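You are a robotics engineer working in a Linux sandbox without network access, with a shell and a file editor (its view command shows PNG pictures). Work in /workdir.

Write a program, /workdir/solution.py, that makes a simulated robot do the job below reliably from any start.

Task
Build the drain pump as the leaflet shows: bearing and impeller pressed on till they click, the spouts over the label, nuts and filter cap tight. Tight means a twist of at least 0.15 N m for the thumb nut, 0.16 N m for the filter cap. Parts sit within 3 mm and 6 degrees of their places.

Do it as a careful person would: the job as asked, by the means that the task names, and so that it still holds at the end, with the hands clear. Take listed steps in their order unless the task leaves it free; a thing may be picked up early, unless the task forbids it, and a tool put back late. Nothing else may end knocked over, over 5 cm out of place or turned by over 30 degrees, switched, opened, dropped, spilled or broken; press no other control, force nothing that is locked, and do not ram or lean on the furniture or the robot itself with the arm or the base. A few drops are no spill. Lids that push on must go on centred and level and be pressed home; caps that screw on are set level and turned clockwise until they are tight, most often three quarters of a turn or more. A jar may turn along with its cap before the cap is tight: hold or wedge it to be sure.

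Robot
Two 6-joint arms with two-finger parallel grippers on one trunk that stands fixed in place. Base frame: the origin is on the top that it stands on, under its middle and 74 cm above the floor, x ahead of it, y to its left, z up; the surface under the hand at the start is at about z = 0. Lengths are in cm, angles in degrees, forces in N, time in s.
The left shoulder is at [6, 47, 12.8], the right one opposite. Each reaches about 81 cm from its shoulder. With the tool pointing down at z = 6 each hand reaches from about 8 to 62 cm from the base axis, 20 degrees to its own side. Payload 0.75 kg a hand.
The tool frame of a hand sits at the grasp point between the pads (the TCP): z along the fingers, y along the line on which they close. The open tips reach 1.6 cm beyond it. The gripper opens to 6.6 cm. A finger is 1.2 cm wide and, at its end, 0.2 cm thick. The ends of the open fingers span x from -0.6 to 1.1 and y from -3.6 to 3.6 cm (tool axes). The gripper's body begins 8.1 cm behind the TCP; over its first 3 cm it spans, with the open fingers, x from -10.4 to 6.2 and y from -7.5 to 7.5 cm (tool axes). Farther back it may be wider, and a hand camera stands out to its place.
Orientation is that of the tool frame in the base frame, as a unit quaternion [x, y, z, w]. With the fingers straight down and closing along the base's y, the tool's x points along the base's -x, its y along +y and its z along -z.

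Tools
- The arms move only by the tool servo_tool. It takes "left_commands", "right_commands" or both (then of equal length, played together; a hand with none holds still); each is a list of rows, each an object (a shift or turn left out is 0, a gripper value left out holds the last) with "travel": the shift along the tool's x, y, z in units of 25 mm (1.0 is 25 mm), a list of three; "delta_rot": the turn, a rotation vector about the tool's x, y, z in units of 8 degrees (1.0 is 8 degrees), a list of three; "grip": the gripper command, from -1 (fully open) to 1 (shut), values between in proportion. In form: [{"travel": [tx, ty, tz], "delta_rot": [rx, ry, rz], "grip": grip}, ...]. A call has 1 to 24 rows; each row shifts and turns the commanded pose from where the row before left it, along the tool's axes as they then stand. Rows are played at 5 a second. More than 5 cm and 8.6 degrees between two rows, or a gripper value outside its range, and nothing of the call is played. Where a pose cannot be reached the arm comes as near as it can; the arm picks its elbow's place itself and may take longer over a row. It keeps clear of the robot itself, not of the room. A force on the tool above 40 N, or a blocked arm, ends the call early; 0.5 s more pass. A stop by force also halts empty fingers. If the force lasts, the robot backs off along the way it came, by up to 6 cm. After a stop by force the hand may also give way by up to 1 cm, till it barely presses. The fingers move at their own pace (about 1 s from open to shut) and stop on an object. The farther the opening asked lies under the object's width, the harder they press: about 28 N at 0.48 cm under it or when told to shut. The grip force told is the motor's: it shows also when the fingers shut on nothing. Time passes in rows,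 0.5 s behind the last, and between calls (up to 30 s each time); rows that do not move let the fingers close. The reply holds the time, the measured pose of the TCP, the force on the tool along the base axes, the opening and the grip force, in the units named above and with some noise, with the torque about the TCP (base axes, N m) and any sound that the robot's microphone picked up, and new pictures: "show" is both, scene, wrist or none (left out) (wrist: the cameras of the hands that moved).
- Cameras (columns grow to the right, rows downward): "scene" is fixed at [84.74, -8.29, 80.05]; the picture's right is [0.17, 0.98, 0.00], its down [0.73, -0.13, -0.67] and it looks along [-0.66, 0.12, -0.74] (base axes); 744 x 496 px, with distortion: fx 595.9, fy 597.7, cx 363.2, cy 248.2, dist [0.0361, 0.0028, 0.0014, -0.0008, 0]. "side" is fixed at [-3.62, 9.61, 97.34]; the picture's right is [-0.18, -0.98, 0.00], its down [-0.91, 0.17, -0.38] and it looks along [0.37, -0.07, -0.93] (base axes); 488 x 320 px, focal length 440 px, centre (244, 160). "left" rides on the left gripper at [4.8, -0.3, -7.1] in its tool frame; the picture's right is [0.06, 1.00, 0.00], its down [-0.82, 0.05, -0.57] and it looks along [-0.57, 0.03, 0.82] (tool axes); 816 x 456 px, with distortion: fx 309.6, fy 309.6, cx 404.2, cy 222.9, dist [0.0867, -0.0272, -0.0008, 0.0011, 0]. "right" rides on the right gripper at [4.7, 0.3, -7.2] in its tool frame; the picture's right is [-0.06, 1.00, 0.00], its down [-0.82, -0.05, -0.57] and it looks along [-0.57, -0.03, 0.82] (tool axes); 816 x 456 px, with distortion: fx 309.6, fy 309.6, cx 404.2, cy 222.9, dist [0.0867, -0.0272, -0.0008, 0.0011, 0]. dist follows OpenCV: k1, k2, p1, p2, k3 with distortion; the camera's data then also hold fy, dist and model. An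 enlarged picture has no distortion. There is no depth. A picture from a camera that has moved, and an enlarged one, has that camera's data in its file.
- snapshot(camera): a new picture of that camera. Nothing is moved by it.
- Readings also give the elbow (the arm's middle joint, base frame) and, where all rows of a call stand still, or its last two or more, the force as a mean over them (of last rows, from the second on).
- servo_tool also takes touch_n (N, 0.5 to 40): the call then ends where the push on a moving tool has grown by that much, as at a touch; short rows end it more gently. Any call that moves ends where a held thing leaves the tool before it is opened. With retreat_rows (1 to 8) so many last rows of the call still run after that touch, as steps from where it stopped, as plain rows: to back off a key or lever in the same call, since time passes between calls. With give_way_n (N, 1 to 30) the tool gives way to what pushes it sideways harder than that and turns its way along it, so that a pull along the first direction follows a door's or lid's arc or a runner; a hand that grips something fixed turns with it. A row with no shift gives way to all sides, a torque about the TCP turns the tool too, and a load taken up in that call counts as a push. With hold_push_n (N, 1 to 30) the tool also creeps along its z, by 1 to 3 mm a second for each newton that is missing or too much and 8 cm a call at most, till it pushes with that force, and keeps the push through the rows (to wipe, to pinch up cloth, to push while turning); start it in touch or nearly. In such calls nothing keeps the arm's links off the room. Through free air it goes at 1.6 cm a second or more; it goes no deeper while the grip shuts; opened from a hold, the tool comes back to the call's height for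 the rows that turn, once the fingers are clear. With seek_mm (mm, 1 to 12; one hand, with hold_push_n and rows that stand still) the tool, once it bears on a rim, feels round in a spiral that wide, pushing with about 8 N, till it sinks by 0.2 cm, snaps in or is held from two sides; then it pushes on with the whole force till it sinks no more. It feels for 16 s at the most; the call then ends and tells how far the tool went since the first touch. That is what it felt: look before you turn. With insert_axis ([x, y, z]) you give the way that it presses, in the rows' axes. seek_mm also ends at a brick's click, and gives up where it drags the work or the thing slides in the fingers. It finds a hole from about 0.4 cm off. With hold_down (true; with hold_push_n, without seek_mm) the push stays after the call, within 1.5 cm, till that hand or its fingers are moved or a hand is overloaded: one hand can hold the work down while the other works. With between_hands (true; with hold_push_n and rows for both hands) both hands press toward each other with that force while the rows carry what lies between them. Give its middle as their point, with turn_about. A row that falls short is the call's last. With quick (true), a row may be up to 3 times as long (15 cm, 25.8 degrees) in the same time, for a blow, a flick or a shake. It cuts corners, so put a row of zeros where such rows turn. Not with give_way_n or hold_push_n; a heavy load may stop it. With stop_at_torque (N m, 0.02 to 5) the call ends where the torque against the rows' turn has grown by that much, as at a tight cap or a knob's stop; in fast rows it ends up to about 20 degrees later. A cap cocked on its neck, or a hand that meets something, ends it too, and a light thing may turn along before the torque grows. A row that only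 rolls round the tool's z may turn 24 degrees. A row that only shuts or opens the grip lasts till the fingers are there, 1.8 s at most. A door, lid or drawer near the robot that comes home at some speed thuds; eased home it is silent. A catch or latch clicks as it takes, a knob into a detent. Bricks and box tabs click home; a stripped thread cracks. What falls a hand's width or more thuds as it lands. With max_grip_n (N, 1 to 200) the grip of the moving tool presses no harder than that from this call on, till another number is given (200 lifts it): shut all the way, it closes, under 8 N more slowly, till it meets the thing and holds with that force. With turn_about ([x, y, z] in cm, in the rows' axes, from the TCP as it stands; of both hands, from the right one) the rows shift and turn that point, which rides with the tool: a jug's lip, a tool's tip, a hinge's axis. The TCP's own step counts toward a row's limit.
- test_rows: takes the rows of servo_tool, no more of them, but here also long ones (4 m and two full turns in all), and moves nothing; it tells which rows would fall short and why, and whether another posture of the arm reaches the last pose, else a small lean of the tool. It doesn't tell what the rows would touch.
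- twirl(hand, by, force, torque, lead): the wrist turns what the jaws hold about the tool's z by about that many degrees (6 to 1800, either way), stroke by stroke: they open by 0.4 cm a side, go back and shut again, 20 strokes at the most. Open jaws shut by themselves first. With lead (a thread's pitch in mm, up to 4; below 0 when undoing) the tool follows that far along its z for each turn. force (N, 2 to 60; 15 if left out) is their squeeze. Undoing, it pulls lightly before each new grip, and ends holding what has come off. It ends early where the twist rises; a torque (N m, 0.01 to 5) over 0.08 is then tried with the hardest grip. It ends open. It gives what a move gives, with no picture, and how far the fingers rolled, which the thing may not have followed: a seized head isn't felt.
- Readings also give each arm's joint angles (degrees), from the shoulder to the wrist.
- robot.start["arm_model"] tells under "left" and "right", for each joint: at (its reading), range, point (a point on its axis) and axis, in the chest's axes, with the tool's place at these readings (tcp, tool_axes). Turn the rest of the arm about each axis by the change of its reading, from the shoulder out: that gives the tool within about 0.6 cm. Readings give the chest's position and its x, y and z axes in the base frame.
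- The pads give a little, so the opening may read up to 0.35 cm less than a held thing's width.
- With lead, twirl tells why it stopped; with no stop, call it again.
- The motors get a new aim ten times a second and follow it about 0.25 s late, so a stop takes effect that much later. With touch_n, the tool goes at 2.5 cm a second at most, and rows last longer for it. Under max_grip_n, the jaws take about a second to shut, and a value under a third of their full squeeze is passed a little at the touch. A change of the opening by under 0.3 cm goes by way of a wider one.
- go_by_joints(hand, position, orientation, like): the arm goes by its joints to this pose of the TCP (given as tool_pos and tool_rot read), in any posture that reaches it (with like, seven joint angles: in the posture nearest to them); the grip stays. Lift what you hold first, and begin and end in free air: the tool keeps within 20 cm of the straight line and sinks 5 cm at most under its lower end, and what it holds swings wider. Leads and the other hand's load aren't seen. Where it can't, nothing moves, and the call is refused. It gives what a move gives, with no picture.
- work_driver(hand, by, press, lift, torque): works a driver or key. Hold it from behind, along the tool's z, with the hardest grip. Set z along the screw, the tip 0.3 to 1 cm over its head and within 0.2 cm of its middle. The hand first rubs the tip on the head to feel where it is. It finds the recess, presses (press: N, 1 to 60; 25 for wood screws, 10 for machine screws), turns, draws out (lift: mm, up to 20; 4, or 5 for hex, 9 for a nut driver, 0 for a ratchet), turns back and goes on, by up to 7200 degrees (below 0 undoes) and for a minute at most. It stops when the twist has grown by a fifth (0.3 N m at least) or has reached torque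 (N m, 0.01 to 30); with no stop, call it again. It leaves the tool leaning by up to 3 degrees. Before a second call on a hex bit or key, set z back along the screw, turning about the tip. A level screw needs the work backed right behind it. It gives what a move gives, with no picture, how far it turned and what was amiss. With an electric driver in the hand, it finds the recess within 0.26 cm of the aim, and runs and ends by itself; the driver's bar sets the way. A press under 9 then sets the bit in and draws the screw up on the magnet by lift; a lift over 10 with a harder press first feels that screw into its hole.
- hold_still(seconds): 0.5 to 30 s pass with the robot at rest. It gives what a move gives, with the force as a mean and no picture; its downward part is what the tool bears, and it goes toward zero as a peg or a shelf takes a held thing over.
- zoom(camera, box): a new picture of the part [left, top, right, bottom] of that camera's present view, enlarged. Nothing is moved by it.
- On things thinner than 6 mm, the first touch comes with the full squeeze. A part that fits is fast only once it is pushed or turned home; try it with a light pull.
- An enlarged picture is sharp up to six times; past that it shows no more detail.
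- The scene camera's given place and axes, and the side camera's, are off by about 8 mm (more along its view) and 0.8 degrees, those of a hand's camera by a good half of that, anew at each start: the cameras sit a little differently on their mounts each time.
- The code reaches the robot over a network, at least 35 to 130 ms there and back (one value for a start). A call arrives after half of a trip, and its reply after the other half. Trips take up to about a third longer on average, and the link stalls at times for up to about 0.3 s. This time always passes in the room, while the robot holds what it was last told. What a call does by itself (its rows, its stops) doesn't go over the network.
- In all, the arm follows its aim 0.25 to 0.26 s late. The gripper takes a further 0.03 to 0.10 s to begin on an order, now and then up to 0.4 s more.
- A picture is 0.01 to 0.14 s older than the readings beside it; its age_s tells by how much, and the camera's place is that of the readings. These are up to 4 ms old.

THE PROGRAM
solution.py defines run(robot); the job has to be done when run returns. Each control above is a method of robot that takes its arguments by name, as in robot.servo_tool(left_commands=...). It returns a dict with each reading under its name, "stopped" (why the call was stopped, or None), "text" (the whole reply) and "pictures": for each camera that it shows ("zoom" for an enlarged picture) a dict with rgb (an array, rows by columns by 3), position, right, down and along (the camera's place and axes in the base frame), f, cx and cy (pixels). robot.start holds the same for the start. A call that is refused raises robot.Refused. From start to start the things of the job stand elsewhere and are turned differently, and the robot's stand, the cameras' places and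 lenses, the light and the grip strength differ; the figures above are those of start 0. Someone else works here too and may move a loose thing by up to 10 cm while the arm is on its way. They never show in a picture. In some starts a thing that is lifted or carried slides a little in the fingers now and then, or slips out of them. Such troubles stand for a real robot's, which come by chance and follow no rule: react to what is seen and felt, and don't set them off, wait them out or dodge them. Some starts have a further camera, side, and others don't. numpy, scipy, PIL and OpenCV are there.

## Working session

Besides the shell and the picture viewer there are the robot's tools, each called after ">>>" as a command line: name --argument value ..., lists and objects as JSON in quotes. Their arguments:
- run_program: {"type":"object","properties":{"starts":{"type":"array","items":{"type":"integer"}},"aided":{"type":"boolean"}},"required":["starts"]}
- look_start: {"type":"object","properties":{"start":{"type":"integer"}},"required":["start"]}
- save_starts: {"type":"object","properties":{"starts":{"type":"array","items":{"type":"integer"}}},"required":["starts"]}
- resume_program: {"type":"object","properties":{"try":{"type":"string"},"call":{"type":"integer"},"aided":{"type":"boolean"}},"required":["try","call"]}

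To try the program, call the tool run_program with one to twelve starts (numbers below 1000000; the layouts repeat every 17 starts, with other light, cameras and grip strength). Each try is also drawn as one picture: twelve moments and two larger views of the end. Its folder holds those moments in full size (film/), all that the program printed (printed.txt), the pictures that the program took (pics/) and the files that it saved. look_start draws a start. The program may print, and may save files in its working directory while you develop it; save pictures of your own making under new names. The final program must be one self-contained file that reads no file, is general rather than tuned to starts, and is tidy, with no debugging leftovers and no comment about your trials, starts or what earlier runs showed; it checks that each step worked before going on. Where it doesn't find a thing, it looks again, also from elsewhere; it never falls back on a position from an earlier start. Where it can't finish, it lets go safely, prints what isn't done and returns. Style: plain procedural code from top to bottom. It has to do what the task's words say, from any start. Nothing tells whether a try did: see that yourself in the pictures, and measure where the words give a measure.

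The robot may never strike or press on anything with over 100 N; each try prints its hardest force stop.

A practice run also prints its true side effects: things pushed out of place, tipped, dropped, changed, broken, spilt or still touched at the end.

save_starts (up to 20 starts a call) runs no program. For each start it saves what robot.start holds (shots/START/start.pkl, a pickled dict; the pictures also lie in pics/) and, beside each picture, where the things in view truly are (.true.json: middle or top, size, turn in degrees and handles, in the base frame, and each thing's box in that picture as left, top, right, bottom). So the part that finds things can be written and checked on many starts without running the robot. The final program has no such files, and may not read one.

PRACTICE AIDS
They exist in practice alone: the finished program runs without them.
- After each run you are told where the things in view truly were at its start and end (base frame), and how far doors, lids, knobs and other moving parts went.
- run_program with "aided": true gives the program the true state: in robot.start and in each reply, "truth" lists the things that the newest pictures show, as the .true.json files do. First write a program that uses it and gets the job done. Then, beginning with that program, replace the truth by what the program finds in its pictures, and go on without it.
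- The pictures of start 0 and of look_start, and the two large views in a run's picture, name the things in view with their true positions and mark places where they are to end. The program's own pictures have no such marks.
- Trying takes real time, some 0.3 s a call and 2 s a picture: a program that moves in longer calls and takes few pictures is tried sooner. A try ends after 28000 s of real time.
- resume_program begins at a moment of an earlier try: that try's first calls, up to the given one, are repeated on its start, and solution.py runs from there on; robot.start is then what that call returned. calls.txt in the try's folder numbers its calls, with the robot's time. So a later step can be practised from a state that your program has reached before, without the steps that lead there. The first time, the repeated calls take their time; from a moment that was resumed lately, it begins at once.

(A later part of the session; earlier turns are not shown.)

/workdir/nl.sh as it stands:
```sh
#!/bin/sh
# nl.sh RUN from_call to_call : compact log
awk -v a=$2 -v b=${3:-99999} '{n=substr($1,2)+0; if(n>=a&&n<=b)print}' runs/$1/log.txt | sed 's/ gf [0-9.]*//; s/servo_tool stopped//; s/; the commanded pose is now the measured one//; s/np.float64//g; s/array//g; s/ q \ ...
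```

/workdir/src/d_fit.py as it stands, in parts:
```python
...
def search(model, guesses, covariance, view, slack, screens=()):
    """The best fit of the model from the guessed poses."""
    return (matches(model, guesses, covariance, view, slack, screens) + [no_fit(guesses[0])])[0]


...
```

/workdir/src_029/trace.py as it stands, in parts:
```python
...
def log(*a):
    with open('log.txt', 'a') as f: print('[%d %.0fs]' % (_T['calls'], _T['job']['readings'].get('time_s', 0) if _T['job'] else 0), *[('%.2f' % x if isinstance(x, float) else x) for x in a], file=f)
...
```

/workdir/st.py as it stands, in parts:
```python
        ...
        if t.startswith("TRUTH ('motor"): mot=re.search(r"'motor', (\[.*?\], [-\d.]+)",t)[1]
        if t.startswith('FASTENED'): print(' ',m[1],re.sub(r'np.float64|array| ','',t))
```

```bash
cd /workdir; cat > st2.py <<'EOF'
import glob,re,sys,numpy as np
np.set_printoptions(precision=2,suppress=True,linewidth=200)
V=lambda s:np.array([float(x) for x in s.split()])
rows=[]
for run in sorted(sum((glob.glob('runs/%s_start*'%b) for b in sys.argv[1:]),[])):
    kind=None;cur=None
    for l in open(run+'/log.txt'):
        m=re.search(r'FIT (\w+) (left|right)',l)
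        if m and 'MISFIT' not in l: kind=m[1]
        m=re.search(r'trimmed \[(.*?)\] \w+ \[(.*?)\].* q \[(.*)\]',l)
        if m: tgt=V(m[1]); tr=V(m[2]); q0=V(m[3])
        m=re.search(r' (neared|entered|again|sought|pressed) (\S+) (\w+) \[(.*?)\].* q \[(.*)\]',l)
        if m:
            if m[1]=='neared': cur={'run':run[5:],'kind':kind,'call':l.split()[0][1:],'elbow':V(m[5])[2],'dq':V(m[5])-q0}; rows.append(cur)
            if cur is not None: cur[m[1]]=(float(m[2]),float(np.linalg.norm((V(m[4])-tgt)[:2])))
for k in 'rotor bearing impeller ring housing nut filter cap'.split():
    r=[x for x in rows if x['kind']==k]
    P=lambda key,i:np.percentile([x[key][i] for x in r if key in x and (key=='neared' or 'sought' not in x)],[0,50,90,100])
    print(k,len(r),'sought',sum('sought' in x for x in r),'neared off',P('neared',1),'entered off',P('entered',1),'pressed h',P('pressed',0),'off',P('pressed',1))
for x in rows:
    if 'sought' in x or x['neared'][1]>.2: print(x['run'],x['call'],x['kind'],x['elbow'],x['dq'][:3],*['%s %.2f/%.2f'%(k,*x[k]) for k in('neared','entered','sought','pressed') if k in x])
EOF
python st2.py 025 027 029
```

```text
rotor 35 sought 6 neared off [0.   0.13 0.22 0.25] entered off [0.01 0.12 0.23 0.27] pressed h [-0.02  0.07  0.12  0.19] off [0.06 0.14 0.2  0.25]
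bearing 44 sought 0 neared off [0.02 0.1  0.22 0.33] entered off [0.03 0.15 0.23 0.32] pressed h [-0.04  0.02  0.05  0.27] off [0.01 0.09 0.19 0.22]
impeller 34 sought 10 neared off [0.03 0.1  0.2  0.27] entered off [0.02 0.08 0.19 0.21] pressed h [-0.07 -0.03  0.03  0.03] off [0.01 0.1  0.14 0.19]
ring 37 sought 23 neared off [0.03 0.13 0.27 0.35] entered off [0.04 0.09 0.16 0.17] pressed h [-0.03  0.06  0.26  0.33] off [0.02 0.06 0.17 0.19]
housing 34 sought 6 neared off [0.01 0.12 0.27 0.38] entered off [0.01 0.15 0.23 0.34] pressed h [-0.09  0.03  0.09  0.12] off [0.02 0.1  0.21 0.27]
nut 102 sought 29 neared off [0.01 0.13 0.22 0.42] entered off [0.02 0.1  0.15 0.23] pressed h [-0.12  0.01  0.06  0.12] off [0.02 0.1  0.17 0.21]
filter 37 sought 6 neared off [0.03 0.16 0.23 0.26] entered off [0.03 0.12 0.17 0.23] pressed h [-0.04  0.01  0.04  0.06] off [0.04 0.11 0.18 0.23]
cap 33 sought 0 neared off [0.01 0.11 0.19 0.2 ] entered off [0.01 0.07 0.19 0.27] pressed h [-0.12 -0.06 -0.01  0.25] off [0.01 0.06 0.15 0.27]
025_start51 127 rotor 61.8 [-0.1  0.7 -0.3] neared 0.14/0.14 entered 0.07/0.29 sought -1.52/0.65 pressed 1.29/0.88
025_start51 189 ring 68.9 [0.  0.2 0. ] neared 0.40/0.27 entered -0.40/0.04 pressed 0.30/0.04
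025_start51 235 ring 70.9 [ 0.   0.2 -0.2] neared 0.30/0.13 entered -0.14/0.09 sought -0.75/0.08 pressed 0.05/0.08
025_start51 279 nut 43.1 [0.  0.  0.2] neared 0.71/0.22 entered -0.65/0.04 pressed 0.03/0.04
025_start51 374 nut 66.2 [ 0.3 -0.1  1. ] neared 0.09/0.24 entered 0.08/0.22 sought -0.64/0.14 pressed 0.04/0.12
025_start52 180 bearing 66.0 [0.  0.7 0. ] neared 0.45/0.33 entered -0.02/0.29
025_start52 211 impeller 66.7 [0.1 0.5 0.1] neared 0.51/0.27 entered -1.03/0.04 pressed -0.01/0.10
025_start52 359 nut 59.5 [-0.2  0.   0.2] neared 0.27/0.21 entered -0.16/0.10 pressed 0.03/0.05
025_start52 447 nut 76.2 [-0.1  0.3 -0.2] neared 0.29/0.08 entered 0.01/0.20 sought -0.85/0.12 pressed -0.18/0.13
025_start53 162 rotor 63.4 [ 0.   0.2 -0.1] neared 0.30/0.12 entered 0.22/0.23 sought -3.77/0.14 pressed 0.19/0.14
025_start53 182 bearing 67.4 [0.  0.6 0. ] neared 0.19/0.26 entered 0.10/0.32
025_start53 250 ring 69.6 [ 0.1  0.2 -0.2] neared 0.48/0.21 entered 0.03/0.26 sought -0.75/0.35 pressed 0.06/0.34
025_start53 274 housing 61.8 [0.  0.1 0.3] neared 0.26/0.28 entered -0.64/0.26 pressed 0.10/0.12
025_start53 295 nut 83.6 [-0.1  0.1  0.1] neared 0.24/0.14 entered 0.08/0.10 sought -0.76/0.51 pressed -0.10/0.53
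025_start53 473 nut 77.6 [0.  0.2 0.1] neared 0.34/0.18 entered -0.11/0.19 sought -0.78/0.59 pressed -0.12/0.60
025_start54 235 housing 60.0 [0.1 0.4 0.3] neared 0.12/0.28 entered -0.56/0.22 pressed 0.02/0.06
025_start54 256 nut 82.4 [-0.2  0.9 -0.1] neared 0.04/0.19 entered -0.06/0.30 sought -0.65/0.10 pressed 0.02/0.10
025_start54 423 nut 47.3 [0.2 0.5 0.2] neared 0.47/0.25 entered 0.01/0.21 sought -0.72/0.41 pressed -0.05/0.40
025_start54 512 filter 42.1 [0.2 0.7 0. ] neared 0.23/0.17 entered 0.04/0.28 sought -3.56/0.11 pressed 0.03/0.02
025_start55 146 bearing 71.8 [0.1 0.4 0.3] neared 0.19/0.26 entered -0.84/0.32 pressed -0.00/0.12
025_start55 184 impeller 68.0 [0.  0.4 0. ] neared 0.43/0.21 entered -0.06/0.26 sought -1.28/0.28
025_start55 208 ring 69.1 [ 0.   0.5 -0.2] neared 0.44/0.08 entered -0.13/0.11 sought -0.78/0.05 pressed 0.03/0.01
025_start56 195 impeller 62.0 [ 0.1 -0.1  0. ] neared 0.73/0.17 entered -0.08/0.14 sought -1.33/0.08
025_start56 217 ring 63.9 [0.  0.1 0.1] neared 0.41/0.07 entered -0.18/0.03 sought -0.81/0.14 pressed -0.01/0.13
025_start56 241 housing 65.0 [0.  0.5 0. ] neared 0.34/0.13 entered -0.01/0.24 sought -1.79/0.13 pressed -0.15/0.11
025_start56 347 nut 80.9 [-0.2  0.7 -0.1] neared 0.25/0.02 entered -0.10/0.06 sought -0.69/0.19 pressed -0.02/0.19
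025_start57 164 rotor 62.7 [0.  0.  0.3] neared 0.28/0.21 entered -0.83/0.10 pressed 0.05/0.07
025_start57 185 bearing 67.0 [0.1 0.4 0. ] neared 0.49/0.21 entered -0.84/0.15
025_start57 258 ring 68.6 [-0.1  1.1 -0.6] neared 0.17/0.35 entered -0.16/0.34 sought -0.77/0.11 pressed 0.03/0.09
025_start57 283 housing 58.7 [ 0.1  0.7 -0.2] neared 0.18/0.35 entered -0.85/0.34 pressed 0.02/0.27
025_start57 489 nut 40.0 [-0.1  1.6 -0.7] neared 0.01/0.17 entered -0.01/0.14 sought -0.69/0.29 pressed -0.01/0.29
025_start57 594 filter 42.0 [ 0.   0.8 -0.3] neared 0.19/0.22 entered -0.93/0.08 pressed 0.00/0.09
025_start57 633 filter 42.9 [-0.2  0.3  0. ] neared 0.32/0.13 entered -0.09/0.07 sought -4.08/0.07 pressed 0.02/0.06
025_start58 110 bearing 69.0 [0.1 0.6 0.2] neared 0.08/0.21 entered 0.05/0.19
025_start58 136 impeller 69.1 [ 0.1  0.3 -0.1] neared 0.20/0.05 entered -0.03/0.09 sought -1.30/0.18
025_start58 155 ring 71.3 [ 0.  -0.1  0.1] neared 0.54/0.27 entered -0.77/0.04 pressed 0.03/0.02
025_start58 176 housing 60.4 [ 0.1  0.3 -0.1] neared 0.26/0.07 entered -0.14/0.03 sought -1.65/0.18 pressed -0.01/0.18
025_start59 147 rotor 65.8 [-0.1  0.3  0.6] neared 0.03/0.23 entered -0.74/0.14 pressed 0.04/0.19
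025_start59 255 nut 83.3 [0.  0.4 0. ] neared 0.34/0.20 entered 0.06/0.27 sought -0.62/0.12 pressed 0.06/0.13
025_start59 338 nut 47.4 [-0.1  0.4  0.2] neared 0.45/0.13 entered 0.06/0.16 sought -0.72/0.13 pressed -0.04/0.13
025_start59 442 nut 50.2 [ 0.2  0.3 -0.1] neared 0.57/0.14 entered 0.11/0.17 sought -0.58/0.09 pressed 0.06/0.07
025_start59 539 filter 53.6 [-0.1 -0.1  0.6] neared 0.36/0.23 entered -0.17/0.04 pressed -0.01/0.12
025_start60 174 bearing 67.4 [ 0.   0.1 -0.1] neared 0.59/0.23 entered -0.59/0.09
025_start60 195 impeller 82.4 [ 0.   0.4 -0.1] neared 0.20/0.12 entered -0.09/0.18 sought -1.29/0.34
025_start60 245 housing 60.9 [ 0.   0.4 -0.1] neared 0.62/0.13 entered -0.03/0.06 sought -0.95/0.03 pressed 0.57/0.14
025_start60 267 nut 38.6 [ 0.   0.9 -1. ] neared 0.31/0.18 entered 0.03/0.20 sought -0.67/0.15 pressed 0.00/0.14
025_start60 518 filter 59.9 [-0.2  0.9 -0.3] neared 0.29/0.17 entered -0.12/0.17 sought -3.55/0.09 pressed -0.03/0.11
025_start61 147 impeller 66.5 [0.  0.5 0.1] neared 0.27/0.24 entered -0.02/0.22 sought -1.29/0.15
025_start61 415 nut 51.4 [ 0.   0.2 -0.7] neared 0.50/0.10 entered 0.03/0.20 sought -0.67/0.15 pressed 0.01/0.17
025_start62 110 bearing 65.9 [0.  0.5 0.1] neared 0.16/0.31 entered -0.52/0.25 pressed -0.04/0.21
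025_start62 166 ring 65.8 [ 0.1  0.2 -0.2] neared 0.50/0.28 entered -0.06/0.31 sought -0.85/0.45 pressed -0.04/0.44
025_start62 292 nut 38.6 [0.  0.3 0.4] neared 0.50/0.21 entered -0.09/0.09 sought -0.65/0.08 pressed 0.04/0.09
027_start63 173 rotor 63.9 [0.  0.1 0. ] neared 0.52/0.25 entered -0.93/0.08 pressed 0.12/0.13
027_start64 194 impeller 69.4 [0.1 0.3 0.2] neared 0.12/0.25 entered -0.04/0.27 sought -1.33/0.17
027_start64 215 ring 70.5 [0.  0.4 0.3] neared 0.02/0.13 entered 0.02/0.13 sought -0.79/0.29 pressed 0.01/0.34
027_start64 240 housing 58.2 [-0.1  0.2  0. ] neared 0.55/0.23 entered -0.92/0.11 pressed -0.01/0.23
027_start64 557 cap 45.7 [ 0.1  0.9 -0.4] neared 0.24/0.20 entered -0.07/0.27 pressed 0.25/0.27
027_start65 127 rotor 63.4 [ 0.  -0.1  0.1] neared 0.09/0.15 entered -0.10/0.17 sought -3.99/0.21 pressed -0.08/0.18
027_start65 198 ring 70.2 [-0.1  0.2  0.5] neared 0.10/0.15 entered -0.22/0.13 sought -0.79/0.04 pressed 0.03/0.05
027_start66 172 impeller 68.0 [0.  0.  0.4] neared 0.30/0.11 entered -0.01/0.18 sought -1.27/0.04
027_start66 198 ring 66.2 [ 0.   0.3 -0.1] neared 0.13/0.15 entered -0.06/0.19 sought -0.86/0.15 pressed -0.06/0.15
027_start66 245 nut 81.2 [-0.1  0.3  0.1] neared 0.27/0.13 entered -0.01/0.20 sought -0.67/0.62 pressed 0.00/0.62
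027_start66 357 nut 63.6 [-0.1  0.1  0.2] neared 0.37/0.22 entered -0.01/0.18 sought -0.70/0.03 pressed -0.03/0.03
027_start66 530 filter 46.1 [0.1 0.1 0.4] neared 0.34/0.21 entered -0.85/0.18 pressed 0.01/0.17
027_start67 188 ring 71.6 [ 0.1  0.3 -0.2] neared 0.24/0.13 entered -0.30/0.04 sought -0.86/0.70 pressed -0.06/0.71
027_start67 234 nut 44.4 [ 0.   0.2 -0.8] neared 0.60/0.03 entered -0.12/0.10 sought -0.82/0.43 pressed -0.15/0.39
027_start67 497 filter 58.3 [0.  0.1 0.2] neared 0.40/0.23 entered -0.84/0.10 pressed -0.00/0.16
027_start68 122 rotor 64.7 [0.  0.2 0.7] neared 0.14/0.13 entered 0.14/0.12 sought -1.51/0.38 pressed -0.66/0.23
027_start68 189 ring 70.6 [0.  0.  0.4] neared 0.14/0.09 entered -0.18/0.13 sought -0.75/0.07 pressed 0.02/0.08
027_start68 343 nut 66.0 [0.1 0.3 0.4] neared 0.15/0.23 entered 0.06/0.24 sought -0.69/0.13 pressed -0.01/0.14
027_start70 172 ring 69.0 [ 0.   0.3 -0.1] neared 0.32/0.19 entered -0.31/0.13 sought -0.95/0.69 pressed -0.15/0.70
027_start72 227 ring 70.1 [-0.1 -0.1  0.2] neared 0.41/0.15 entered -0.26/0.06 sought -0.79/0.06 pressed 0.02/0.05
027_start72 353 nut 63.6 [ 0.1  0.4 -0.2] neared 0.07/0.24 entered 0.01/0.20 sought -0.73/0.07 pressed -0.06/0.07
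027_start73 232 ring 67.5 [-0.1  0.2  0.5] neared 0.16/0.05 entered -0.36/0.14 sought -0.92/0.94 pressed -0.12/0.95
027_start73 525 filter 52.0 [ 0.   0.5 -0.3] neared 0.34/0.23 entered -0.07/0.20 sought -3.53/0.07 pressed -0.03/0.06
027_start76 196 ring 64.9 [0.  0.4 0. ] neared 0.07/0.22 entered -0.08/0.13 sought -0.78/0.22 pressed 0.01/0.23
027_start76 425 nut 67.1 [0.1 0.1 0.3] neared 0.08/0.31 entered 0.06/0.28 sought -0.65/0.16 pressed 0.02/0.16
027_start76 507 filter 43.7 [ 0.  -0.1  0.1] neared 0.21/0.22 entered -0.55/0.17 pressed 0.01/0.12
027_start77 181 ring 71.7 [0.1 0.4 0.3] neared 0.04/0.21 entered -0.37/0.19 sought -0.75/0.52 pressed 0.05/0.50
027_start77 244 housing 61.0 [-0.1  0.7  0.1] neared 0.13/0.11 entered -0.02/0.12 sought -0.99/0.20 pressed 0.09/0.31
027_start77 346 nut 48.8 [0.1 0.  0.4] neared 0.04/0.22 entered -0.09/0.23 sought -0.79/0.37 pressed -0.11/0.39
027_start77 516 filter 62.8 [ 0.1  0.3 -0.1] neared 0.33/0.21 entered -0.70/0.17 pressed 0.04/0.23
027_start78 214 rotor 64.8 [0.1 0.3 0.1] neared 0.07/0.22 entered -0.67/0.22 pressed 0.08/0.18
027_start78 274 ring 71.6 [0.1 0.3 0.1] neared 0.01/0.28 entered -0.28/0.30 sought -0.82/0.69 pressed -0.01/0.68
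027_start78 580 filter 60.9 [-0.1  0.3  0.1] neared 0.07/0.20 entered -0.80/0.06 pressed 0.02/0.05
029_start69 252 nut 36.4 [0.  0.5 0.1] neared 0.43/0.17 entered 0.04/0.14 sought -0.64/0.09 pressed 0.02/0.11
029_start71 207 impeller 68.9 [0.1 0.  0.4] neared 0.25/0.16 entered -0.02/0.21 sought -1.26/0.07
029_start71 227 ring 70.2 [0.1 0.1 0.2] neared 0.09/0.18 entered -0.10/0.16 sought -0.80/0.13 pressed 0.01/0.13
029_start71 250 housing 60.5 [ 0.   0.4 -0.1] neared 0.33/0.03 entered -0.01/0.16 sought -1.71/0.15 pressed -0.08/0.14
029_start71 462 nut 44.1 [0.  0.1 0.4] neared 0.34/0.36 entered -0.01/0.32 sought -0.39/1.11
029_start71 472 nut 42.7 [ 0.   1.3 -0.7] neared 0.24/0.09 entered -0.00/0.25 sought -0.71/0.06 pressed -0.05/0.06
029_start71 563 filter 34.2 [ 0.1  0.9 -0.9] neared 0.41/0.12 entered 0.30/0.06 sought -3.12/0.01 pressed 0.38/0.03
029_start71 602 filter 34.9 [-0.2 -0.1  0.6] neared 0.05/0.25 entered -0.86/0.17 pressed 0.00/0.13
029_start74 197 impeller 70.1 [ 0.  -0.1  0.6] neared 0.22/0.10 entered -0.04/0.16 sought -1.30/0.11
029_start74 220 ring 71.1 [0.  0.4 0.1] neared 0.18/0.13 entered -0.16/0.08 sought -0.73/0.07 pressed 0.07/0.09
029_start74 265 nut 40.9 [0.3 0.5 0.2] neared 0.33/0.18 entered 0.04/0.20 sought -0.89/0.08 pressed -0.21/0.07
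029_start74 467 nut 46.8 [ 0.1  0.1 -0.1] neared 0.36/0.10 entered 0.02/0.12 sought -0.67/0.12 pressed 0.01/0.12
029_start74 595 filter 44.7 [-0.1  0.2  0. ] neared -0.02/0.26 entered -0.57/0.06 pressed -0.01/0.07
029_start75 98 rotor 64.5 [0.  0.1 0.1] neared 0.16/0.14 entered -0.02/0.40 sought -0.33/0.26
029_start75 197 housing 59.1 [0.  0.5 0.1] neared 0.46/0.38 entered -0.03/0.24 sought -0.04/1.05
029_start75 210 housing 57.9 [ 0.   0.4 -0.1] neared 0.27/0.22 entered -0.68/0.10 pressed -0.02/0.11
029_start75 229 nut 83.1 [0.1 0.4 0.1] neared 0.03/0.28 entered -0.58/0.13 pressed -0.02/0.14
029_start79 311 bearing 69.0 [0.  0.5 0.1] neared 0.03/0.22 entered -0.80/0.20 pressed 0.04/0.11
029_start79 354 ring 70.3 [-0.1  0.2  0. ] neared 0.25/0.03 entered -0.54/0.08 sought -0.89/0.26 pressed -0.09/0.29
029_start79 403 nut 43.2 [-0.1  0.   1.3] neared 0.22/0.23 entered -0.68/0.18 pressed -0.00/0.18
029_start79 661 filter 44.1 [-0.1  0.5 -0.5] neared 0.36/0.24 entered -0.17/0.16 pressed -0.02/0.09
029_start80 160 rotor 65.0 [0.  0.1 0.1] neared 0.15/0.24 entered -0.71/0.25 pressed 0.15/0.25
029_start80 223 impeller 69.5 [0.1 0.  0.1] neared 0.29/0.15 entered -0.10/0.14 sought -1.25/0.07
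029_start80 279 housing 60.6 [-0.1  0.5  0.6] neared -0.09/0.22 entered -0.86/0.22 pressed -0.09/0.10
029_start81 221 ring 67.6 [-0.3  0.8  0.1] neared -0.13/0.25 entered -0.17/0.18 sought -0.83/0.18 pressed -0.01/0.18
029_start81 263 nut 45.0 [0.3 0.5 0.6] neared 0.20/0.28 entered -0.08/0.32 sought -0.61/0.99 pressed -0.95/1.05
029_start81 558 nut 47.3 [ 0.1  1.  -0.2] neared 0.31/0.42 entered 0.03/0.38 sought -0.41/0.73 pressed 0.06/0.87
029_start82 440 nut 44.4 [-0.1  0.5  0. ] neared 0.19/0.20 entered -0.68/0.09 pressed -0.01/0.09
029_start83 155 rotor 62.9 [ 0.1 -0.1  0.1] neared 0.27/0.13 entered -0.14/0.09 sought -4.00/0.68 pressed -0.10/0.65
029_start83 231 ring 69.9 [0.  0.1 0.1] neared 0.20/0.08 entered -0.15/0.13 sought -0.86/0.04 pressed -0.06/0.06
029_start83 444 nut 81.0 [0. 0. 0.] neared 0.41/0.16 entered 0.10/0.25 sought -0.59/0.11 pressed 0.07/0.09
029_start83 542 filter 46.7 [ 0.   0.5 -1. ] neared 0.41/0.21 entered -0.08/0.21 sought -3.54/0.14 pressed -0.02/0.14
029_start84 163 ring 70.9 [0.  0.5 0.4] neared -0.01/0.25 entered -0.27/0.18 sought -0.78/0.15 pressed 0.03/0.14
```

```bash
cd /workdir; W=165 ./nl.sh 029_start81 497 640 | grep -v " step \| cell \|rivals\|offset\|rough\|VISIT\| down \| shut " | head -90
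```

```text
[497 798s] #213 fitted nut s=0.83 p=0.83 n=296 [21.35 -3.75 8.93] tilt 0.3 d [-0.04 -0.06 0.02 0.01 0.45 -0.01]
[497 798s] FASTENED nut True (([-0.01, 0.07, 0.02]), (0.5))
[497 798s] CHECKPOINT nut real 1609 cpu 109
[497 798s] RELOCATE nut left 18.34 lean 110.00 tool tilt 25.34 to 90
[501 807s] #215 nut s=0.58 p=0.60 n=269 [11.35 7.55 1.08] tilt 89.1 d [-0.1 0.02 -0.05 -1.05 2.09 0.89]
[508 815s] #216 held nut s=0.60 p=0.62 n=252 [10.71 7.84 3.1 ] tilt 90.2 d [-0.1 0.07 0.2 0.39 0.16 0.17]
[510 819s] #217 held nut s=0.64 p=0.66 n=252 [21.29 24.06 4.27] tilt 87.5 d [-0.01 0.03 -0.23 -1.82 -0.88 -0.68]
[515 829s] #218 collar s=0.92 p=0.94 n=230 [24.97 11.88 0.97] tilt 0.3 d [-0.02 0.09 0.05 -0.24 -0.11 0.06]
[517 829s] #220 nut s=0.59 p=0.59 n=315 [21.92 24.44 1.88] tilt 89.6 d [ 0.27 -0.06 -0.15 1.53 0.59 0.91]
[517 829s] RELOCATE nut left 7.70 lean 40.00 tool tilt 51.10 to 0
[521 838s] #222 nut s=0.71 p=0.74 n=300 [22. 24.48 2.01] tilt 90.5 d [ 0.08 0.05 0.13 5.16 -9.16 -0.28]
[521 838s] RELOCATE nut left 6.20 lean 60.00 tool tilt 30.37 to 12
[525 846s] #224 nut s=0.77 p=0.75 n=259 [21.94 24.43 2.01] tilt 90.3 d [ 0.02 -0.09 0.02 -0.47 1.77 -0.85]
[530 852s] #225 held nut s=0.74 p=0.53 n=164 [21.83 24.38 4.39] tilt 90.6 d [0.03 0.03 0.07 0.12 0.05 0.47]
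[533 860s] #226 held nut s=0.64 p=0.38 n=162 [22.86 25.09 3.39] tilt 11.6 d [ 0.02 0.01 0.01 -0.18 0.55 -0.05]
[539 871s] #227 collar s=0.91 p=0.93 n=232 [24.98 11.9 1.01] tilt 0.3 d [-0.02 0.1 0.1 -0.29 -0.07 0.09]
[541 871s] #229 nut s=0.75 p=0.77 n=300 [22.41 24.96 0.97] tilt 0.6 d [-0.26 0.02 0.07 -0.01 0.59 -0.05]
[541 871s] FIT nut left lean 0.00
[543 875s] #230 nut s=0.79 p=0.81 n=301 [22.45 24.98 0.98] tilt 0.4 d [ 0.03 0.04 0.08 0.23 0.32 -1.16]
[551 886s] #231 held nut s=0.72 p=0.72 n=242 [30.79 -0.7 11.52] tilt 1.2 d [0. 0.03 0.06 0.24 0.24 0. ]
[552 886s] #232 pump s=0.76 p=0.78 n=218 [25.15 0.38 0.86] tilt 0.3 d [ 0.01 -0.1 -0.03 -0.18 0.36 0.2 ]
[557 892s] trimmed [30.65 -0.7 10.19] left [30.48 -0.94 11.39] axis [-0.04 0.98] gap 2.01 F [-3.8, 5.8, -3.7] T [0.01, 0.05, 0.04] q6 21.6
[558 894s] neared 0.31 left [30.55 -1.11 10.5 ] axis [0.02 0.47] gap 2.01 F [1.3, -1.3, 2.8] T [0.08, 0.12, -0.11] q6 21.7
[559 895s] entered 0.03 left [30.53 -1.06 10.22] axis [ 0.3 -0.12] gap 2.01 F [-5.7, 12.3, 4.1] T [-0.05, -0.01, -0.04] q6 21.6
[560 912s] ! servo_tool None ['the left tool went since the first touch: [0.11, -0.35, -0.45]']
[560 912s] sought -0.41 left [30.64 -1.43 9.78] axis [0.17 0.17] gap 2.01 F [-0.7, 0.1, 11.3] T [0.25, 0.1, 0.08] q6 
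[561 913s] pressed 0.06 left [30.79 -1.56 9.57] axis [0.1 0.32] gap 2.01 F [-3.6, 7.8, 13.5] T [0.04, 0.04, 0.09] q6 21.9
[562 915s] ! servo_tool None ['heard: thud']
[564 917s] #233 pump s=0.77 p=0.77 n=200 [25.16 0.44 0.9 ] tilt 0.3 d [ 0. 0.06 0. -0.16 0.09 0.22]
[565 917s] #234 fitted nut s=0.44 p=0.09 n=72 [30.62 -0.79 6.32] tilt 0.1 d [-0.04 -0.16 -3.19 0.14 -0.15 -0.01]
[565 917s] #235 fitted nut s=0.24 p=0.23 n=252 [30.29 -0.87 8.1 ] tilt 9.8 d [-0.37 -0.25 -1.41 -8.02 5.52 0.43]
[567 920s] #236 pump s=0.76 p=0.77 n=686 [25.15 0.45 0.85] tilt 0.3 d [-0. 0.01 -0.05 -0.19 -0.12 -0.07]
[568 920s] #237 fitted nut s=0.14 p=0.16 n=300 [30.02 -0.93 10.85] tilt 2.5 d [-0.62 -0.32 1.34 1.17 -2.25 -0.08]
[568 920s] #238 fitted nut s=0.15 p=0.19 n=300 [29.85 -1.06 11.4 ] tilt 6.3 d [-0.79 -0.45 1.89 -4.75 -4.08 -0.06]
[568 920s] MISFIT nut felt True seen None
[571 928s] #239 fitted nut s=0.45 p=0.19 n=124 [30.61 -0.64 7.08] tilt 5.7 d [-0.03 -0.03 -1.84 -2.7 4.96 -1.26]
[571 928s] #240 fitted nut s=0.45 p=0.16 n=101 [30.56 -0.55 7.16] tilt 4.9 d [-0.08 0.06 -1.75 0.67 4.9 0.05]
[574 932s] #241 pump s=0.77 p=0.77 n=218 [25.18 0.65 0.86] tilt 0.6 d [ 0.03 0.18 -0.04 -0.17 -0.47 0.08]
[575 932s] #242 fitted nut s=0.34 p=0.31 n=250 [30.52 -0.6 7.4 ] tilt 5.7 d [-0.11 -0.2 -1.53 -5.29 2.11 -0.47]
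[575 932s] #243 fitted nut s=0.45 p=0.17 n=110 [30.69 -0.67 6.62] tilt 7.4 d [ 0.06 -0.27 -2.31 -6.83 2.68 0.32]
[575 932s] FASTENED nut False (([ 0.25, 0.1 , -2.31]), (7.3))
[577 936s] #244 fitted nut s=0.26 p=0.14 n=112 [30.63 -0.42 7.06] tilt 1.6 d [-0. -0.02 -1.87 1.18 -1.01 -0.5 ]
[577 936s] #245 fitted nut s=0.36 p=0.12 n=75 [30.61 -0.46 6.69] tilt 7.9 d [-0.03 -0.06 -2.24 4.84 6.52 0.05]
[580 940s] #246 pump s=0.76 p=0.77 n=213 [25.16 0.68 0.89] tilt 0.5 d [-0.01 0.01 -0. -0.16 -0.24 -0.01]
[581 940s] #247 fitted nut s=0.46 p=0.17 n=97 [30.61 -0.63 6.79] tilt 7.4 d [-0.01 -0.26 -2.14 -6.44 3.71 0.33]
[581 940s] FASTENED nut False (([ 0.25, 0.03, -2.14]), (7.4))
[583 942s] #248 fitted nut s=0.20 p=0.20 n=260 [30.25 -0.26 8.01] tilt 0.4 d [-0.37 0.12 -0.93 0.34 0.45 0.01]
[583 942s] #249 fitted nut s=0.40 p=0.13 n=82 [30.73 -0.5 6.69] tilt 4.7 d [ 0.1 -0.12 -2.24 3.47 3.4 -0.02]
[586 946s] #250 pump s=0.76 p=0.77 n=217 [25.16 0.68 0.89] tilt 0.4 d [ 0.01 -0.01 -0.01 -0.12 -0.23 -0.01]
[587 946s] #251 fitted nut s=0.37 p=0.11 n=92 [30.62 -0.55 6.68] tilt 1.9 d [-0.01 -0.17 -2.25 -1.67 0.81 -0.04]
[587 946s] #252 fitted nut s=0.43 p=0.13 n=85 [30.67 -0.63 6.5 ] tilt 6.1 d [ 0.05 -0.25 -2.43 -4.92 3.63 0.22]
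[589 950s] #253 pump s=0.76 p=0.77 n=780 [25.13 0.58 0.89] tilt 0.6 d [-0.01 -0.11 -0.01 -0.29 -0.38 -0.21]
[590 950s] #254 fitted nut s=0.23 p=0.10 n=114 [30.53 -0.45 7.26] tilt 1.8 d [-0.06 0.06 -1.67 -0.93 1.68 -0.06]
[590 950s] #255 fitted nut s=0.38 p=0.30 n=154 [30.55 -0.62 7.56] tilt 4.8 d [-0.05 -0.11 -1.38 -0.71 -4.61 -0.23]
[590 950s] FASTENED nut False None
[592 955s] #256 fitted nut s=0.31 p=0.31 n=231 [30.53 -0.6 7.34] tilt 3.4 d [-0.06 -0.09 -1.6 -2.85 1.89 -0.11]
[592 955s] #257 fitted nut s=0.33 p=0.35 n=257 [30.3 -0.39 7.63] tilt 7.2 d [-0.29 0.12 -1.31 -0.57 7.34 -0.14]
[595 959s] #258 pump s=0.76 p=0.78 n=208 [25.15 0.71 0.9 ] tilt 0.3 d [ 0.03 0.13 -0. -0.05 -0.13 0.25]
[596 959s] #259 fitted nut s=0.32 p=0.13 n=90 [30.72 -0.3 6.55] tilt 2.6 d [ 0.09 0.06 -2.38 2.65 -0.17 -0.1 ]
[596 959s] #260 fitted nut s=0.31 p=0.28 n=258 [30.29 -0.19 7.72] tilt 11.2 d [-0.34 0.16 -1.21 8.86 6.94 -0.14]
[598 963s] #261 pump s=0.77 p=0.77 n=778 [25.12 0.6 0.92] tilt 0.6 d [-0.03 -0.12 0.02 -0.28 -0.36 -0.22]
[599 963s] #262 fitted nut s=0.26 p=0.27 n=199 [30.64 -0.5 7.36] tilt 1.8 d [ 0.06 -0.03 -1.58 -1.28 -0.97 0.36]
[599 963s] #263 fitted nut s=0.36 p=0.37 n=251 [30.48 -0.58 7.47] tilt 3.2 d [-0.1 -0.1 -1.47 -3.09 0.12 -0.04]
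[599 963s] FASTENED nut False None
[601 968s] #264 fitted nut s=0.40 p=0.30 n=171 [30.5 -0.55 7.35] tilt 2.8 d [-0.08 -0.08 -1.59 -1.49 2.49 -0.57]
[601 968s] #265 fitted nut s=0.38 p=0.36 n=212 [30.48 -0.56 7.32] tilt 4.0 d [-0.1 -0.08 -1.62 -1.82 3.69 0. ]
[604 972s] #266 pump s=0.76 p=0.77 n=217 [25.12 0.72 0.89] tilt 0.3 d [ 0.01 0.11 -0.01 -0.03 -0.12 0.19]
[605 972s] #267 fitted nut s=0.29 p=0.26 n=252 [30.47 -0.53 7.5 ] tilt 4.4 d [-0.13 -0.18 -1.43 -3.91 1.92 0.07]
[605 972s] #268 fitted nut s=0.30 p=0.27 n=260 [30.32 -0.29 7.7 ] tilt 5.9 d [-0.29 0.05 -1.22 4.36 4.17 0.45]
[607 976s] #269 pump s=0.77 p=0.78 n=778 [25.08 0.58 0.9 ] tilt 0.5 d [-0.04 -0.15 0. -0.31 -0.33 -0.22]
[608 976s] #270 fitted nut s=0.42 p=0.41 n=197 [30.48 -0.51 7.37] tilt 2.2 d [-0.07 -0. -1.57 -2.05 0.56 -0.08]
[608 976s] #271 fitted nut s=0.42 p=0.41 n=199 [30.46 -0.55 7.43] tilt 2.7 d [-0.08 -0.05 -1.51 -2.53 0.46 -0.01]
[608 976s] FASTENED nut False None
[608 976s] LOSE nut [26.99 -6.37 19.91]
[613 979s] #276 lead nut s=0.57 p=0.60 n=314 [31.82 -3.4 2.58] tilt 170.2
[616 996s] #278 nut s=0.66 p=0.68 n=314 [31.77 -3.4 2.65] tilt 169.9 d [-0.05 -0. 0.07 0.3 0.14 -0.15]
[616 996s] RELOCATE nut right 28.89 lean 140.00 tool tilt 42.87 to 90
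[620 1005s] #280 nut s=0.62 p=0.66 n=312 [31.95 -3.96 2.66] tilt 171.3 d [ 0.18 -0.56 0.01 -10.26 7.93 -81.35]
[627 1013s] #281 held nut s=0.65 p=0.69 n=260 [31.15 -3.94 3.56] tilt 169.1 d [-0.02 -0.06 0.38 -2.12 1.98 0.43]
[630 1023s] #282 held nut s=0.57 p=0.62 n=262 [ 40.38 -10.96 4.06] tilt 89.5 d [ 0.01 -0.01 -0. -0.01 0.12 0.19]
[636 1032s] #284 nut s=0.69 p=0.64 n=303 [ 40.28 -10.65 2.1 ] tilt 90.0 d [-0.23 -0.01 -0.09 -0.07 -0.04 0.57]
[636 1032s] RELOCATE nut right 9.30 lean 60.00 tool tilt 32.30 to 12
[639 1038s] #286 nut s=0.71 p=0.72 n=254 [ 40.4 -10.6 2.15] tilt 90.6 d [ 0.12 0.05 0.05 -19. 31.21 -0.3 ]
```

```bash
cd /workdir; W=150 ./nl.sh 029_start81 738 960 | grep -v " step \| cell \|rivals\|offset\|rough\|VISIT\|collar s\|pump s" | head -48
```

```text
[738 1226s] #315 fitted nut s=0.74 p=0.76 n=295 [31.53 -0.05 9. ] tilt 0.4 d [-0.02 -0.07 0.07 -0.21 0.46 -0.01]
[738 1226s] FASTENED nut True (([ 0.08, -0.01, 0.07]), (0.5))
[738 1226s] CHECKPOINT filter real 2322 cpu 157
[738 1226s] RELOCATE filter left 8.86 lean 70.00 tool tilt 26.80 to 12
[742 1238s] #316 filter s=0.16 p=0.20 n=498 [15.18 4.76 2.15] tilt 90.7 d [ 0.45 0.42 0.18 0.36 -1.08 0.82]
[743 1238s] #317 filter
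[743 1238s] LOSE filter [14.74 4.34 1.97]
[892 1708s] LOSE cap [18 -8]
[892 1708s] LOSE collar [18 -8]
[897 1718s] #400 lead cap s=0.50 p=0.52 n=226 [25.6 -5.12 3.46] tilt 90.9
[900 1750s] #402 cap s=0.14 p=0.16 n=270 [25.14 -4.2 5.37] tilt 95.2 d [-0.46 0.92 1.91 4.79 -6.24 8.33]
[901 1750s] LOSE cap [25.6 -5.12 3.46]
[904 1763s] #405 lead filter s=0.53 p=0.49 n=429 [4.54 9.45 1.99] tilt 90.4
[908 1801s] #407 filter s=0.71 p=0.74 n=553 [4.39 9.85 2.18] tilt 91.8 d [ -0.16 0.4 0.19 -63.14 -102.95 -1.93]
[918 1801s] #408 lead cap s=0.84 p=0.85 n=429 [ 24.81 -35.86 0.87] tilt 0.4
[922 1812s] #410 cap s=0.64 p=0.59 n=445 [ 26.03 -35.6 0.91] tilt 0.4 d [ 1.22 0.26 0.04 -0.14 -0.34 2.59]
[922 1812s] RELOCATE filter left 17.02 lean 110.00 tool tilt 25.86 to 90
[924 1818s] #411 filter s=0.66 p=0.67 n=527 [4.31 9.91 2.09] tilt 91.4 d [-0.08 0.06 -0.09 -0.31 0.18 0.19]
[926 1821s] down [3.01 7.17 1.26] left [3.02 7.08 1.38] axis [-5.26 24.75] gap 5.61 F [2.0, 5.5, 2.3] T [0.15, -0.09, -0.02] q6 -4.7
[927 1823s] shut left [3.03 6.97 1.41] axis [-4.83 24.92] gap 3.66 F [1.8, 5.7, -0.3] T [-0.11, 0.04, 0.03] q6 -5.4
[929 1824s] #412 held filter s=0.56 p=0.55 n=460 [4.3 9.95 4.54] tilt 91.2 d [ 0.05 0.09 -0.05 -0.18 1.14 0.72]
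[931 1828s] #413 held filter s=0.51 p=0.53 n=460 [19.54 22.79 4.82] tilt 90.3 d [-0.01 -0. -0. 0.07 -0.08 0.13]
[932 1830s] set down left [20.07 22.93 2.88] axis [ 37.74 -43.12] gap 3.66 F [-1.5, 1.4, 11.0] T [0.26, 0.2, -0.06] q6 20.3
[937 1837s] #415 filter s=0.69 p=0.75 n=572 [19.97 22.79 3.04] tilt 91.7 d [-0.1 -0.14 0.17 3.5 -1.34 -0.29]
[937 1837s] RELOCATE filter left 6.25 lean 50.00 tool tilt 42.18 to 0
[939 1842s] #416 filter s=0.73 p=0.72 n=546 [20.04 22.63 2.82] tilt 89.5 d [ 0.07 -0.16 -0.23 -1.86 -1.2 0.05]
[943 1847s] down [21.4 20.97 2.13] left [21.27 20.85 2.09] axis [ 28.24 -24.64] gap 5.58 F [3.8, -3.9, -2.2] T [0.07, 0.1, -0.12] q6 -0.5
[944 1848s] shut left [21.21 20.84 2.13] axis [ 28.32 -24.67] gap 3.63 F [2.1, -1.0, -0.3] T [0.03, 0.13, -0.03] q6 -0.5
[946 1850s] #417 held filter s=0.66 p=0.69 n=483 [19.78 22.52 5.12] tilt 89.7 d [ 0.05 -0. 0.02 -2.66 1.56 -0.12]
[949 1857s] #418 held filter s=0.57 p=0.61 n=491 [22.47 22.48 3.16] tilt 0.9 d [-0.06 -0.11 -0.05 -1.02 0.58 0.62]
[950 1859s] set down left [22.49 22.41 0.87] axis [0.56 0.95] gap 3.63 F [0.7, -1.4, 3.4] T [0.12, 0.12, 0.05] q6 151.3
[956 1869s] #420 filter s=0.74 p=0.75 n=530 [22.44 22.69 1.04] tilt 0.7 d [-0.06 0.27 0.14 0.54 0.4 -0.23]
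[956 1869s] FIT filter left lean 0.00
[958 1874s] #421 filter s=0.75 p=0.80 n=249 [22.48 22.61 1.04] tilt 0.1 d [ 0. -0.03 0.14 0.09 -0.03 -0.13]
[960 1877s] down [22.46 22.61 5.01] left [22.32 22.6 4.94] axis [ 0.04 -0.21] gap 2.48 F [1.4, -0.7, 3.3] T [0.05, 0.05, -0.01] q6 -82.6
```

```bash
cd /workdir; grep -h "FASTENED" runs/029_start69/log.txt runs/029_start74/log.txt | sed 's/np.float64//; s/array//'; awk '/CHECKPOINT cap/{c++} c==1' runs/029_start75/log.txt | grep -v " step \| cell \|rivals\|offset\| down \| shut " | cut -c1-130 | head -32; grep "rotor" runs/029_start79/log.txt | grep -v rough | cut -c1-110 | head -40
```

```text
[333 500s] FASTENED nut True (([-0.06,  0.01,  0.04]), (0.6))
[421 678s] FASTENED nut True (([-0.33, -0.07,  0.03]), (0.6))
[438 697s] FASTENED nut True (([ 0.03, -0.05,  0.06]), (0.6))
[524 873s] FASTENED nut True (([-0.01,  0.05,  0.04]), (0.5))
[614 1030s] FASTENED cap True (([-0.03, -0.01, -0.07]), (0.5))
[333 502s] FASTENED nut True (([ 0.3 ,  0.02, -0.01]), (0.5))
[348 520s] FASTENED nut True (([ 0.02,  0.03, -0.01]), (0.4))
[437 700s] FASTENED nut True (([-0.04,  0.08,  0.06]), (0.5))
[547 905s] FASTENED nut True (([0.34, 0.01, 0.11]), (0.9))
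[561 921s] FASTENED nut True (([-0.01,  0.03,  0.14]), (0.9))
[662 1099s] FASTENED cap True (([-0.05,  0.02,  0.  ]), (0.7))
[493 816s] CHECKPOINT cap real 1788 cpu 57
[493 816s] FIT cap right lean 0.00
[496 823s]  #169 cap s=0.63 p=0.66 n=398 [ 18.48 -35.77   0.83] tilt 0.1 d [ 0.02 -0.09 -0.    0.14 -0.08 -0.37]
[499 826s]    trimmed [ 18.49 -35.76   3.74] right [ 18.67 -35.61   4.43] axis [ 0.15 -0.06] gap 6.58 gf 0.10 F [-4.4, -2.1, -1.4]
[505 837s]  #170 held cap s=0.48 p=0.48 n=403 [24.83  1.54 14.73] tilt 0.8 d [-0.05 -0.09 -0.09 -0.07  0.27 -0.13]
[506 837s]  #171 pump s=0.75 p=0.69 n=179 [24.29  1.66  0.92] tilt 0.6 d [ 0.04  0.04  0.02  0.13 -0.51 -0.34]
[511 843s]    trimmed [24.24  1.65 13.05] right [24.2   1.62 13.71] axis [-0.1  -0.16] gap 5.63 gf 33.00 F [4.0, 8.8, 1.9] T [-0.0
[512 844s]    neared 0.14 right [24.05  1.61 13.19] axis [0.09 0.56] gap 5.63 gf 33.10 F [-2.3, -4.9, -0.7] T [-0.02, 0.05, -0.07]
[513 845s]    entered -0.35 right [24.09  1.65 12.7 ] axis [0.29 0.86] gap 5.63 gf 32.80 F [-0.6, -2.8, 0.6] T [0.13, 0.03, 0.07] 
[514 846s]    pressed -0.11 right [24.08  1.62 12.59] axis [0.32 1.02] gap 5.63 gf 33.30 F [1.5, 1.6, 7.5] T [0.01, 0.42, 0.04] q 
[517 849s]  #172 pump s=0.73 p=0.74 n=201 [24.27  1.62  0.87] tilt 0.6 d [-0.01 -0.03 -0.03 -0.04 -0.41  0.07]
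[518 849s]  #173 fitted cap s=0.60 p=0.61 n=378 [24.17  1.64 12.63] tilt 0.5 d [ -0.05   0.02  -0.06   0.27   0.57 165.47]
[518 849s] MISFIT cap felt True seen (array([ 0.06, -0.  , -0.06]), np.float64(0.7))
[521 859s]  #174 fitted cap s=0.20 p=0.21 n=385 [24.25  1.98 13.06] tilt 1.7 d [  0.03   0.36   1.27   0.5    2.36 163.34]
[521 859s]  #175 fitted cap s=0.19 p=0.16 n=412 [24.17  1.95 13.02] tilt 4.1 d [-0.06  0.33  1.22  0.11  4.67 90.03]
[524 864s]  #176 pump s=0.16 p=0.16 n=269 [24.01  1.39  0.92] tilt 0.6 d [-0.25 -0.22  0.02 -0.57  0.3  -0.39]
[525 864s]  #177 rough pump s=0.25 p=0.23 n=482 [24.2  -1.23  0.69] tilt 1.6 d [-0.06 -2.85 -0.2   1.56  0.48  3.88]
[526 864s]  #178 pump s=0.23 p=0.21 n=527 [24.16 -1.03  0.93] tilt 2.5 d [-0.1  -2.64  0.03  2.51  0.61  4.69]
[526 864s] LOSE pump [24.27  1.61  0.9 ]
[527 869s] VISIT left [24.27  1.61  1.9 ] [20.61  7.75 18.5 ]
[535 869s]  #187 lead pump s=0.55 p=0.55 n=966 [24.06 -0.84  0.88] tilt 0.6
[536 902s] VISIT left [24.13 -0.29  6.17] [26.27 11.47 19.05]
[537 902s]  #188 rough pump s=0.67 p=0.69 n=772 [24.06 -0.91  0.9 ] tilt 0.5 d [ 0.   -0.07  0.02 -0.14  0.24  0.31]
[538 902s]  #189 pump s=0.68 p=0.71 n=774 [24.06 -0.91  0.9 ] tilt 0.5 d [-0.01 -0.08  0.02 -0.15  0.24  0.3 ]
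[539 902s]  #190 collar s=0.87 p=0.88 n=219 [25.14 11.43  1.16] tilt 0.7 d [ 0.04  0.    0.28 -0.62  0.35  0.87]
[540 906s] VISIT left [24.02 -0.86 13.7 ] [22.79  6.08 21.16]
[541 906s]  #191 pump s=0.70 p=0.73 n=683 [24.07 -0.84  0.89] tilt 0.4 d [ 0.01  0.05 -0.01 -0.12 -0.3  -0.26]
[542 906s]  #192 fitted cap s=0.63 p=0.64 n=412 [24.01 -0.83 12.63] tilt 0.2 d [ -0.03  -0.01   0.84   0.08   0.39 168.02]
[542 906s] FASTENED cap False (array([0.02, 0.02, 0.84]), np.float64(0.3))
[545 916s]  #193 fitted cap s=0.57 p=0.57 n=414 [23.95 -0.81 12.64] tilt 0.2 d [ -0.09   0.01   0.85  -0.16   0.13 -13.24]
[550 922s]    trimmed [23.96 -0.95 15.6 ] right [23.96 -1.06 15.48] axis [0.32 0.84] gap 6.53 gf 0.10 F [-2.3, -4.5, -2.6] T [0.11
[551 924s]    straddle [23.96 -0.95 13.5 ] right [23.96 -0.78 13.2 ] axis [-0.09  0.44] gap 6.53 gf 0.00 F [6.1, 13.3, 2.6] T [-0.
[52 50s]  #041 lead rotor s=0.49 p=0.45 n=205 [ 9.14 15.2   2.03] tilt 78.2
[52 50s]  #042 lead rotor s=0.40 p=0.43 n=197 [21.47  2.17  1.79] tilt 78.0
[52 50s]  #043 lead rotor s=0.47 p=0.40 n=201 [12.66 15.49  2.66] tilt 101.8
[58 66s]  #047 rotor s=0.27 p=0.23 n=206 [10.43 14.11  3.22] tilt 69.9 d [ 1.29 -1.09  1.19 -0.75 -8.29 -0.47]
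[59 66s] LOSE rotor [ 9.14 15.2   2.03]
[66 73s]  #053 rotor s=0.16 p=0.20 n=203 [21.95  2.74  4.26] tilt 103.5 d [  0.48   0.57   2.47 -19.25 -33.51 
[68 73s] LOSE rotor [21.47  2.17  1.79]
[73 81s]  #058 rotor s=0.32 p=0.22 n=200 [14.29 16.88  3.22] tilt 108.3 d [ 1.63  1.39  0.56  1.5  -6.41 -1.57
[74 81s] LOSE rotor [14.29 16.88  3.22]
[79 94s]  #062 lead rotor s=0.50 p=0.50 n=188 [22.54  2.49  1.83] tilt 88.6
[79 94s]  #063 lead rotor s=0.52 p=0.52 n=183 [23.14 -0.01  2.54] tilt 54.4
[79 94s]  #064 lead rotor s=0.48 p=0.44 n=205 [28.63  0.85  2.65] tilt 88.5
[84 103s]  #068 rotor s=0.39 p=0.37 n=169 [26.26  1.35  2.13] tilt 90.0 d [   3.72   -1.15    0.3     1.51   -
[85 103s]  #069 anew rotor s=0.45 p=0.40 n=205 [22.84  2.59  1.85] tilt 90.7
[92 111s]  #075 rotor s=0.32 p=0.30 n=183 [25.88  1.29  2.77] tilt 92.8 d [   3.03   -1.3     0.92    3.22   -
[93 111s]  #076 anew rotor s=0.42 p=0.44 n=175 [22.4   2.27  2.84] tilt 89.0
[99 118s]  #081 rotor s=0.41 p=0.40 n=160 [26.24  1.6   1.78] tilt 89.4 d [   3.85   -0.67   -1.06    0.72   -
[99 118s] LOSE rotor [26.24  1.6   1.78]
[106 122s]  #087 rotor s=0.33 p=0.31 n=194 [23.51  3.63  5.82] tilt 111.9 d [   0.36    3.64    3.29   22.6   
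[107 122s]  #088 anew rotor s=0.43 p=0.41 n=201 [22.55  2.68  1.88] tilt 85.7
[112 130s]  #092 rotor s=0.38 p=0.34 n=160 [26.25  1.6   1.79] tilt 89.7 d [   3.7    -1.08   -0.08    6.04   
[113 130s]  #093 anew rotor s=0.44 p=0.42 n=177 [22.77  2.64  1.89] tilt 93.8
[119 138s]  #098 rotor s=0.36 p=0.33 n=143 [26.51  1.67  1.79] tilt 85.6 d [   3.74   -0.96   -0.09  -12.27   
[120 138s] LOSE rotor [26.51  1.67  1.79]
[125 142s]  #103 rotor s=0.25 p=0.15 n=166 [28.86  1.27  3.74] tilt 86.1 d [ 0.23  0.42  1.09  0.31  2.35 -2.2
[126 142s] LOSE rotor [28.63  0.85  2.65]
[136 142s]  #104 lead rotor s=0.51 p=0.56 n=210 [ 24.91 -41.86   2.29] tilt 98.5
[136 142s]  #105 lead rotor s=0.48 p=0.50 n=181 [18.56 43.69  1.67] tilt 90.2
[136 142s]  #106 lead rotor s=0.50 p=0.46 n=202 [ 2.53 -3.41  1.63] tilt 91.3
[140 182s]  #109 rotor s=0.21 p=0.21 n=180 [ 28.85 -39.74   4.43] tilt 99.5 d [  3.93   2.12   2.14  -2.13   2
[141 182s]  #110 anew rotor s=0.37 p=0.37 n=174 [ 29.82 -42.96   3.08] tilt 90.9
[145 190s]  #113 rotor s=0.26 p=0.28 n=188 [ 29.45 -38.42   3.25] tilt 97.0 d [  -0.37    4.54    0.17    1.93
[146 190s] LOSE rotor [ 29.82 -42.96   3.08]
[150 203s]  #115 rotor s=0.32 p=0.26 n=195 [15.04 47.19  1.88] tilt 96.4 d [  -3.52    3.49    0.21    2.22   
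[151 203s]  #116 anew rotor s=0.36 p=0.42 n=203 [21.04 46.31  2.07] tilt 89.3
[156 216s]  #119 rotor s=0.43 p=0.38 n=200 [16.14 46.77  2.81] tilt 93.7 d [  -4.9     0.46    0.73   -6.84   
[157 216s]  #120 anew rotor s=0.43 p=0.38 n=204 [19.68 47.2   1.96] tilt 85.9
[161 228s]  #122 rotor s=0.45 p=0.46 n=184 [19.43 47.55  3.75] tilt 92.7 d [-0.25  0.35  1.8   0.23 -6.83 -0.6
[161 228s] LOSE rotor [19.43 47.55  3.75]
[165 233s]  #125 rotor s=0.21 p=0.19 n=227 [3.24 3.22 1.54] tilt 84.1 d [  0.71   6.64  -0.09  -6.76   8.87 17
```

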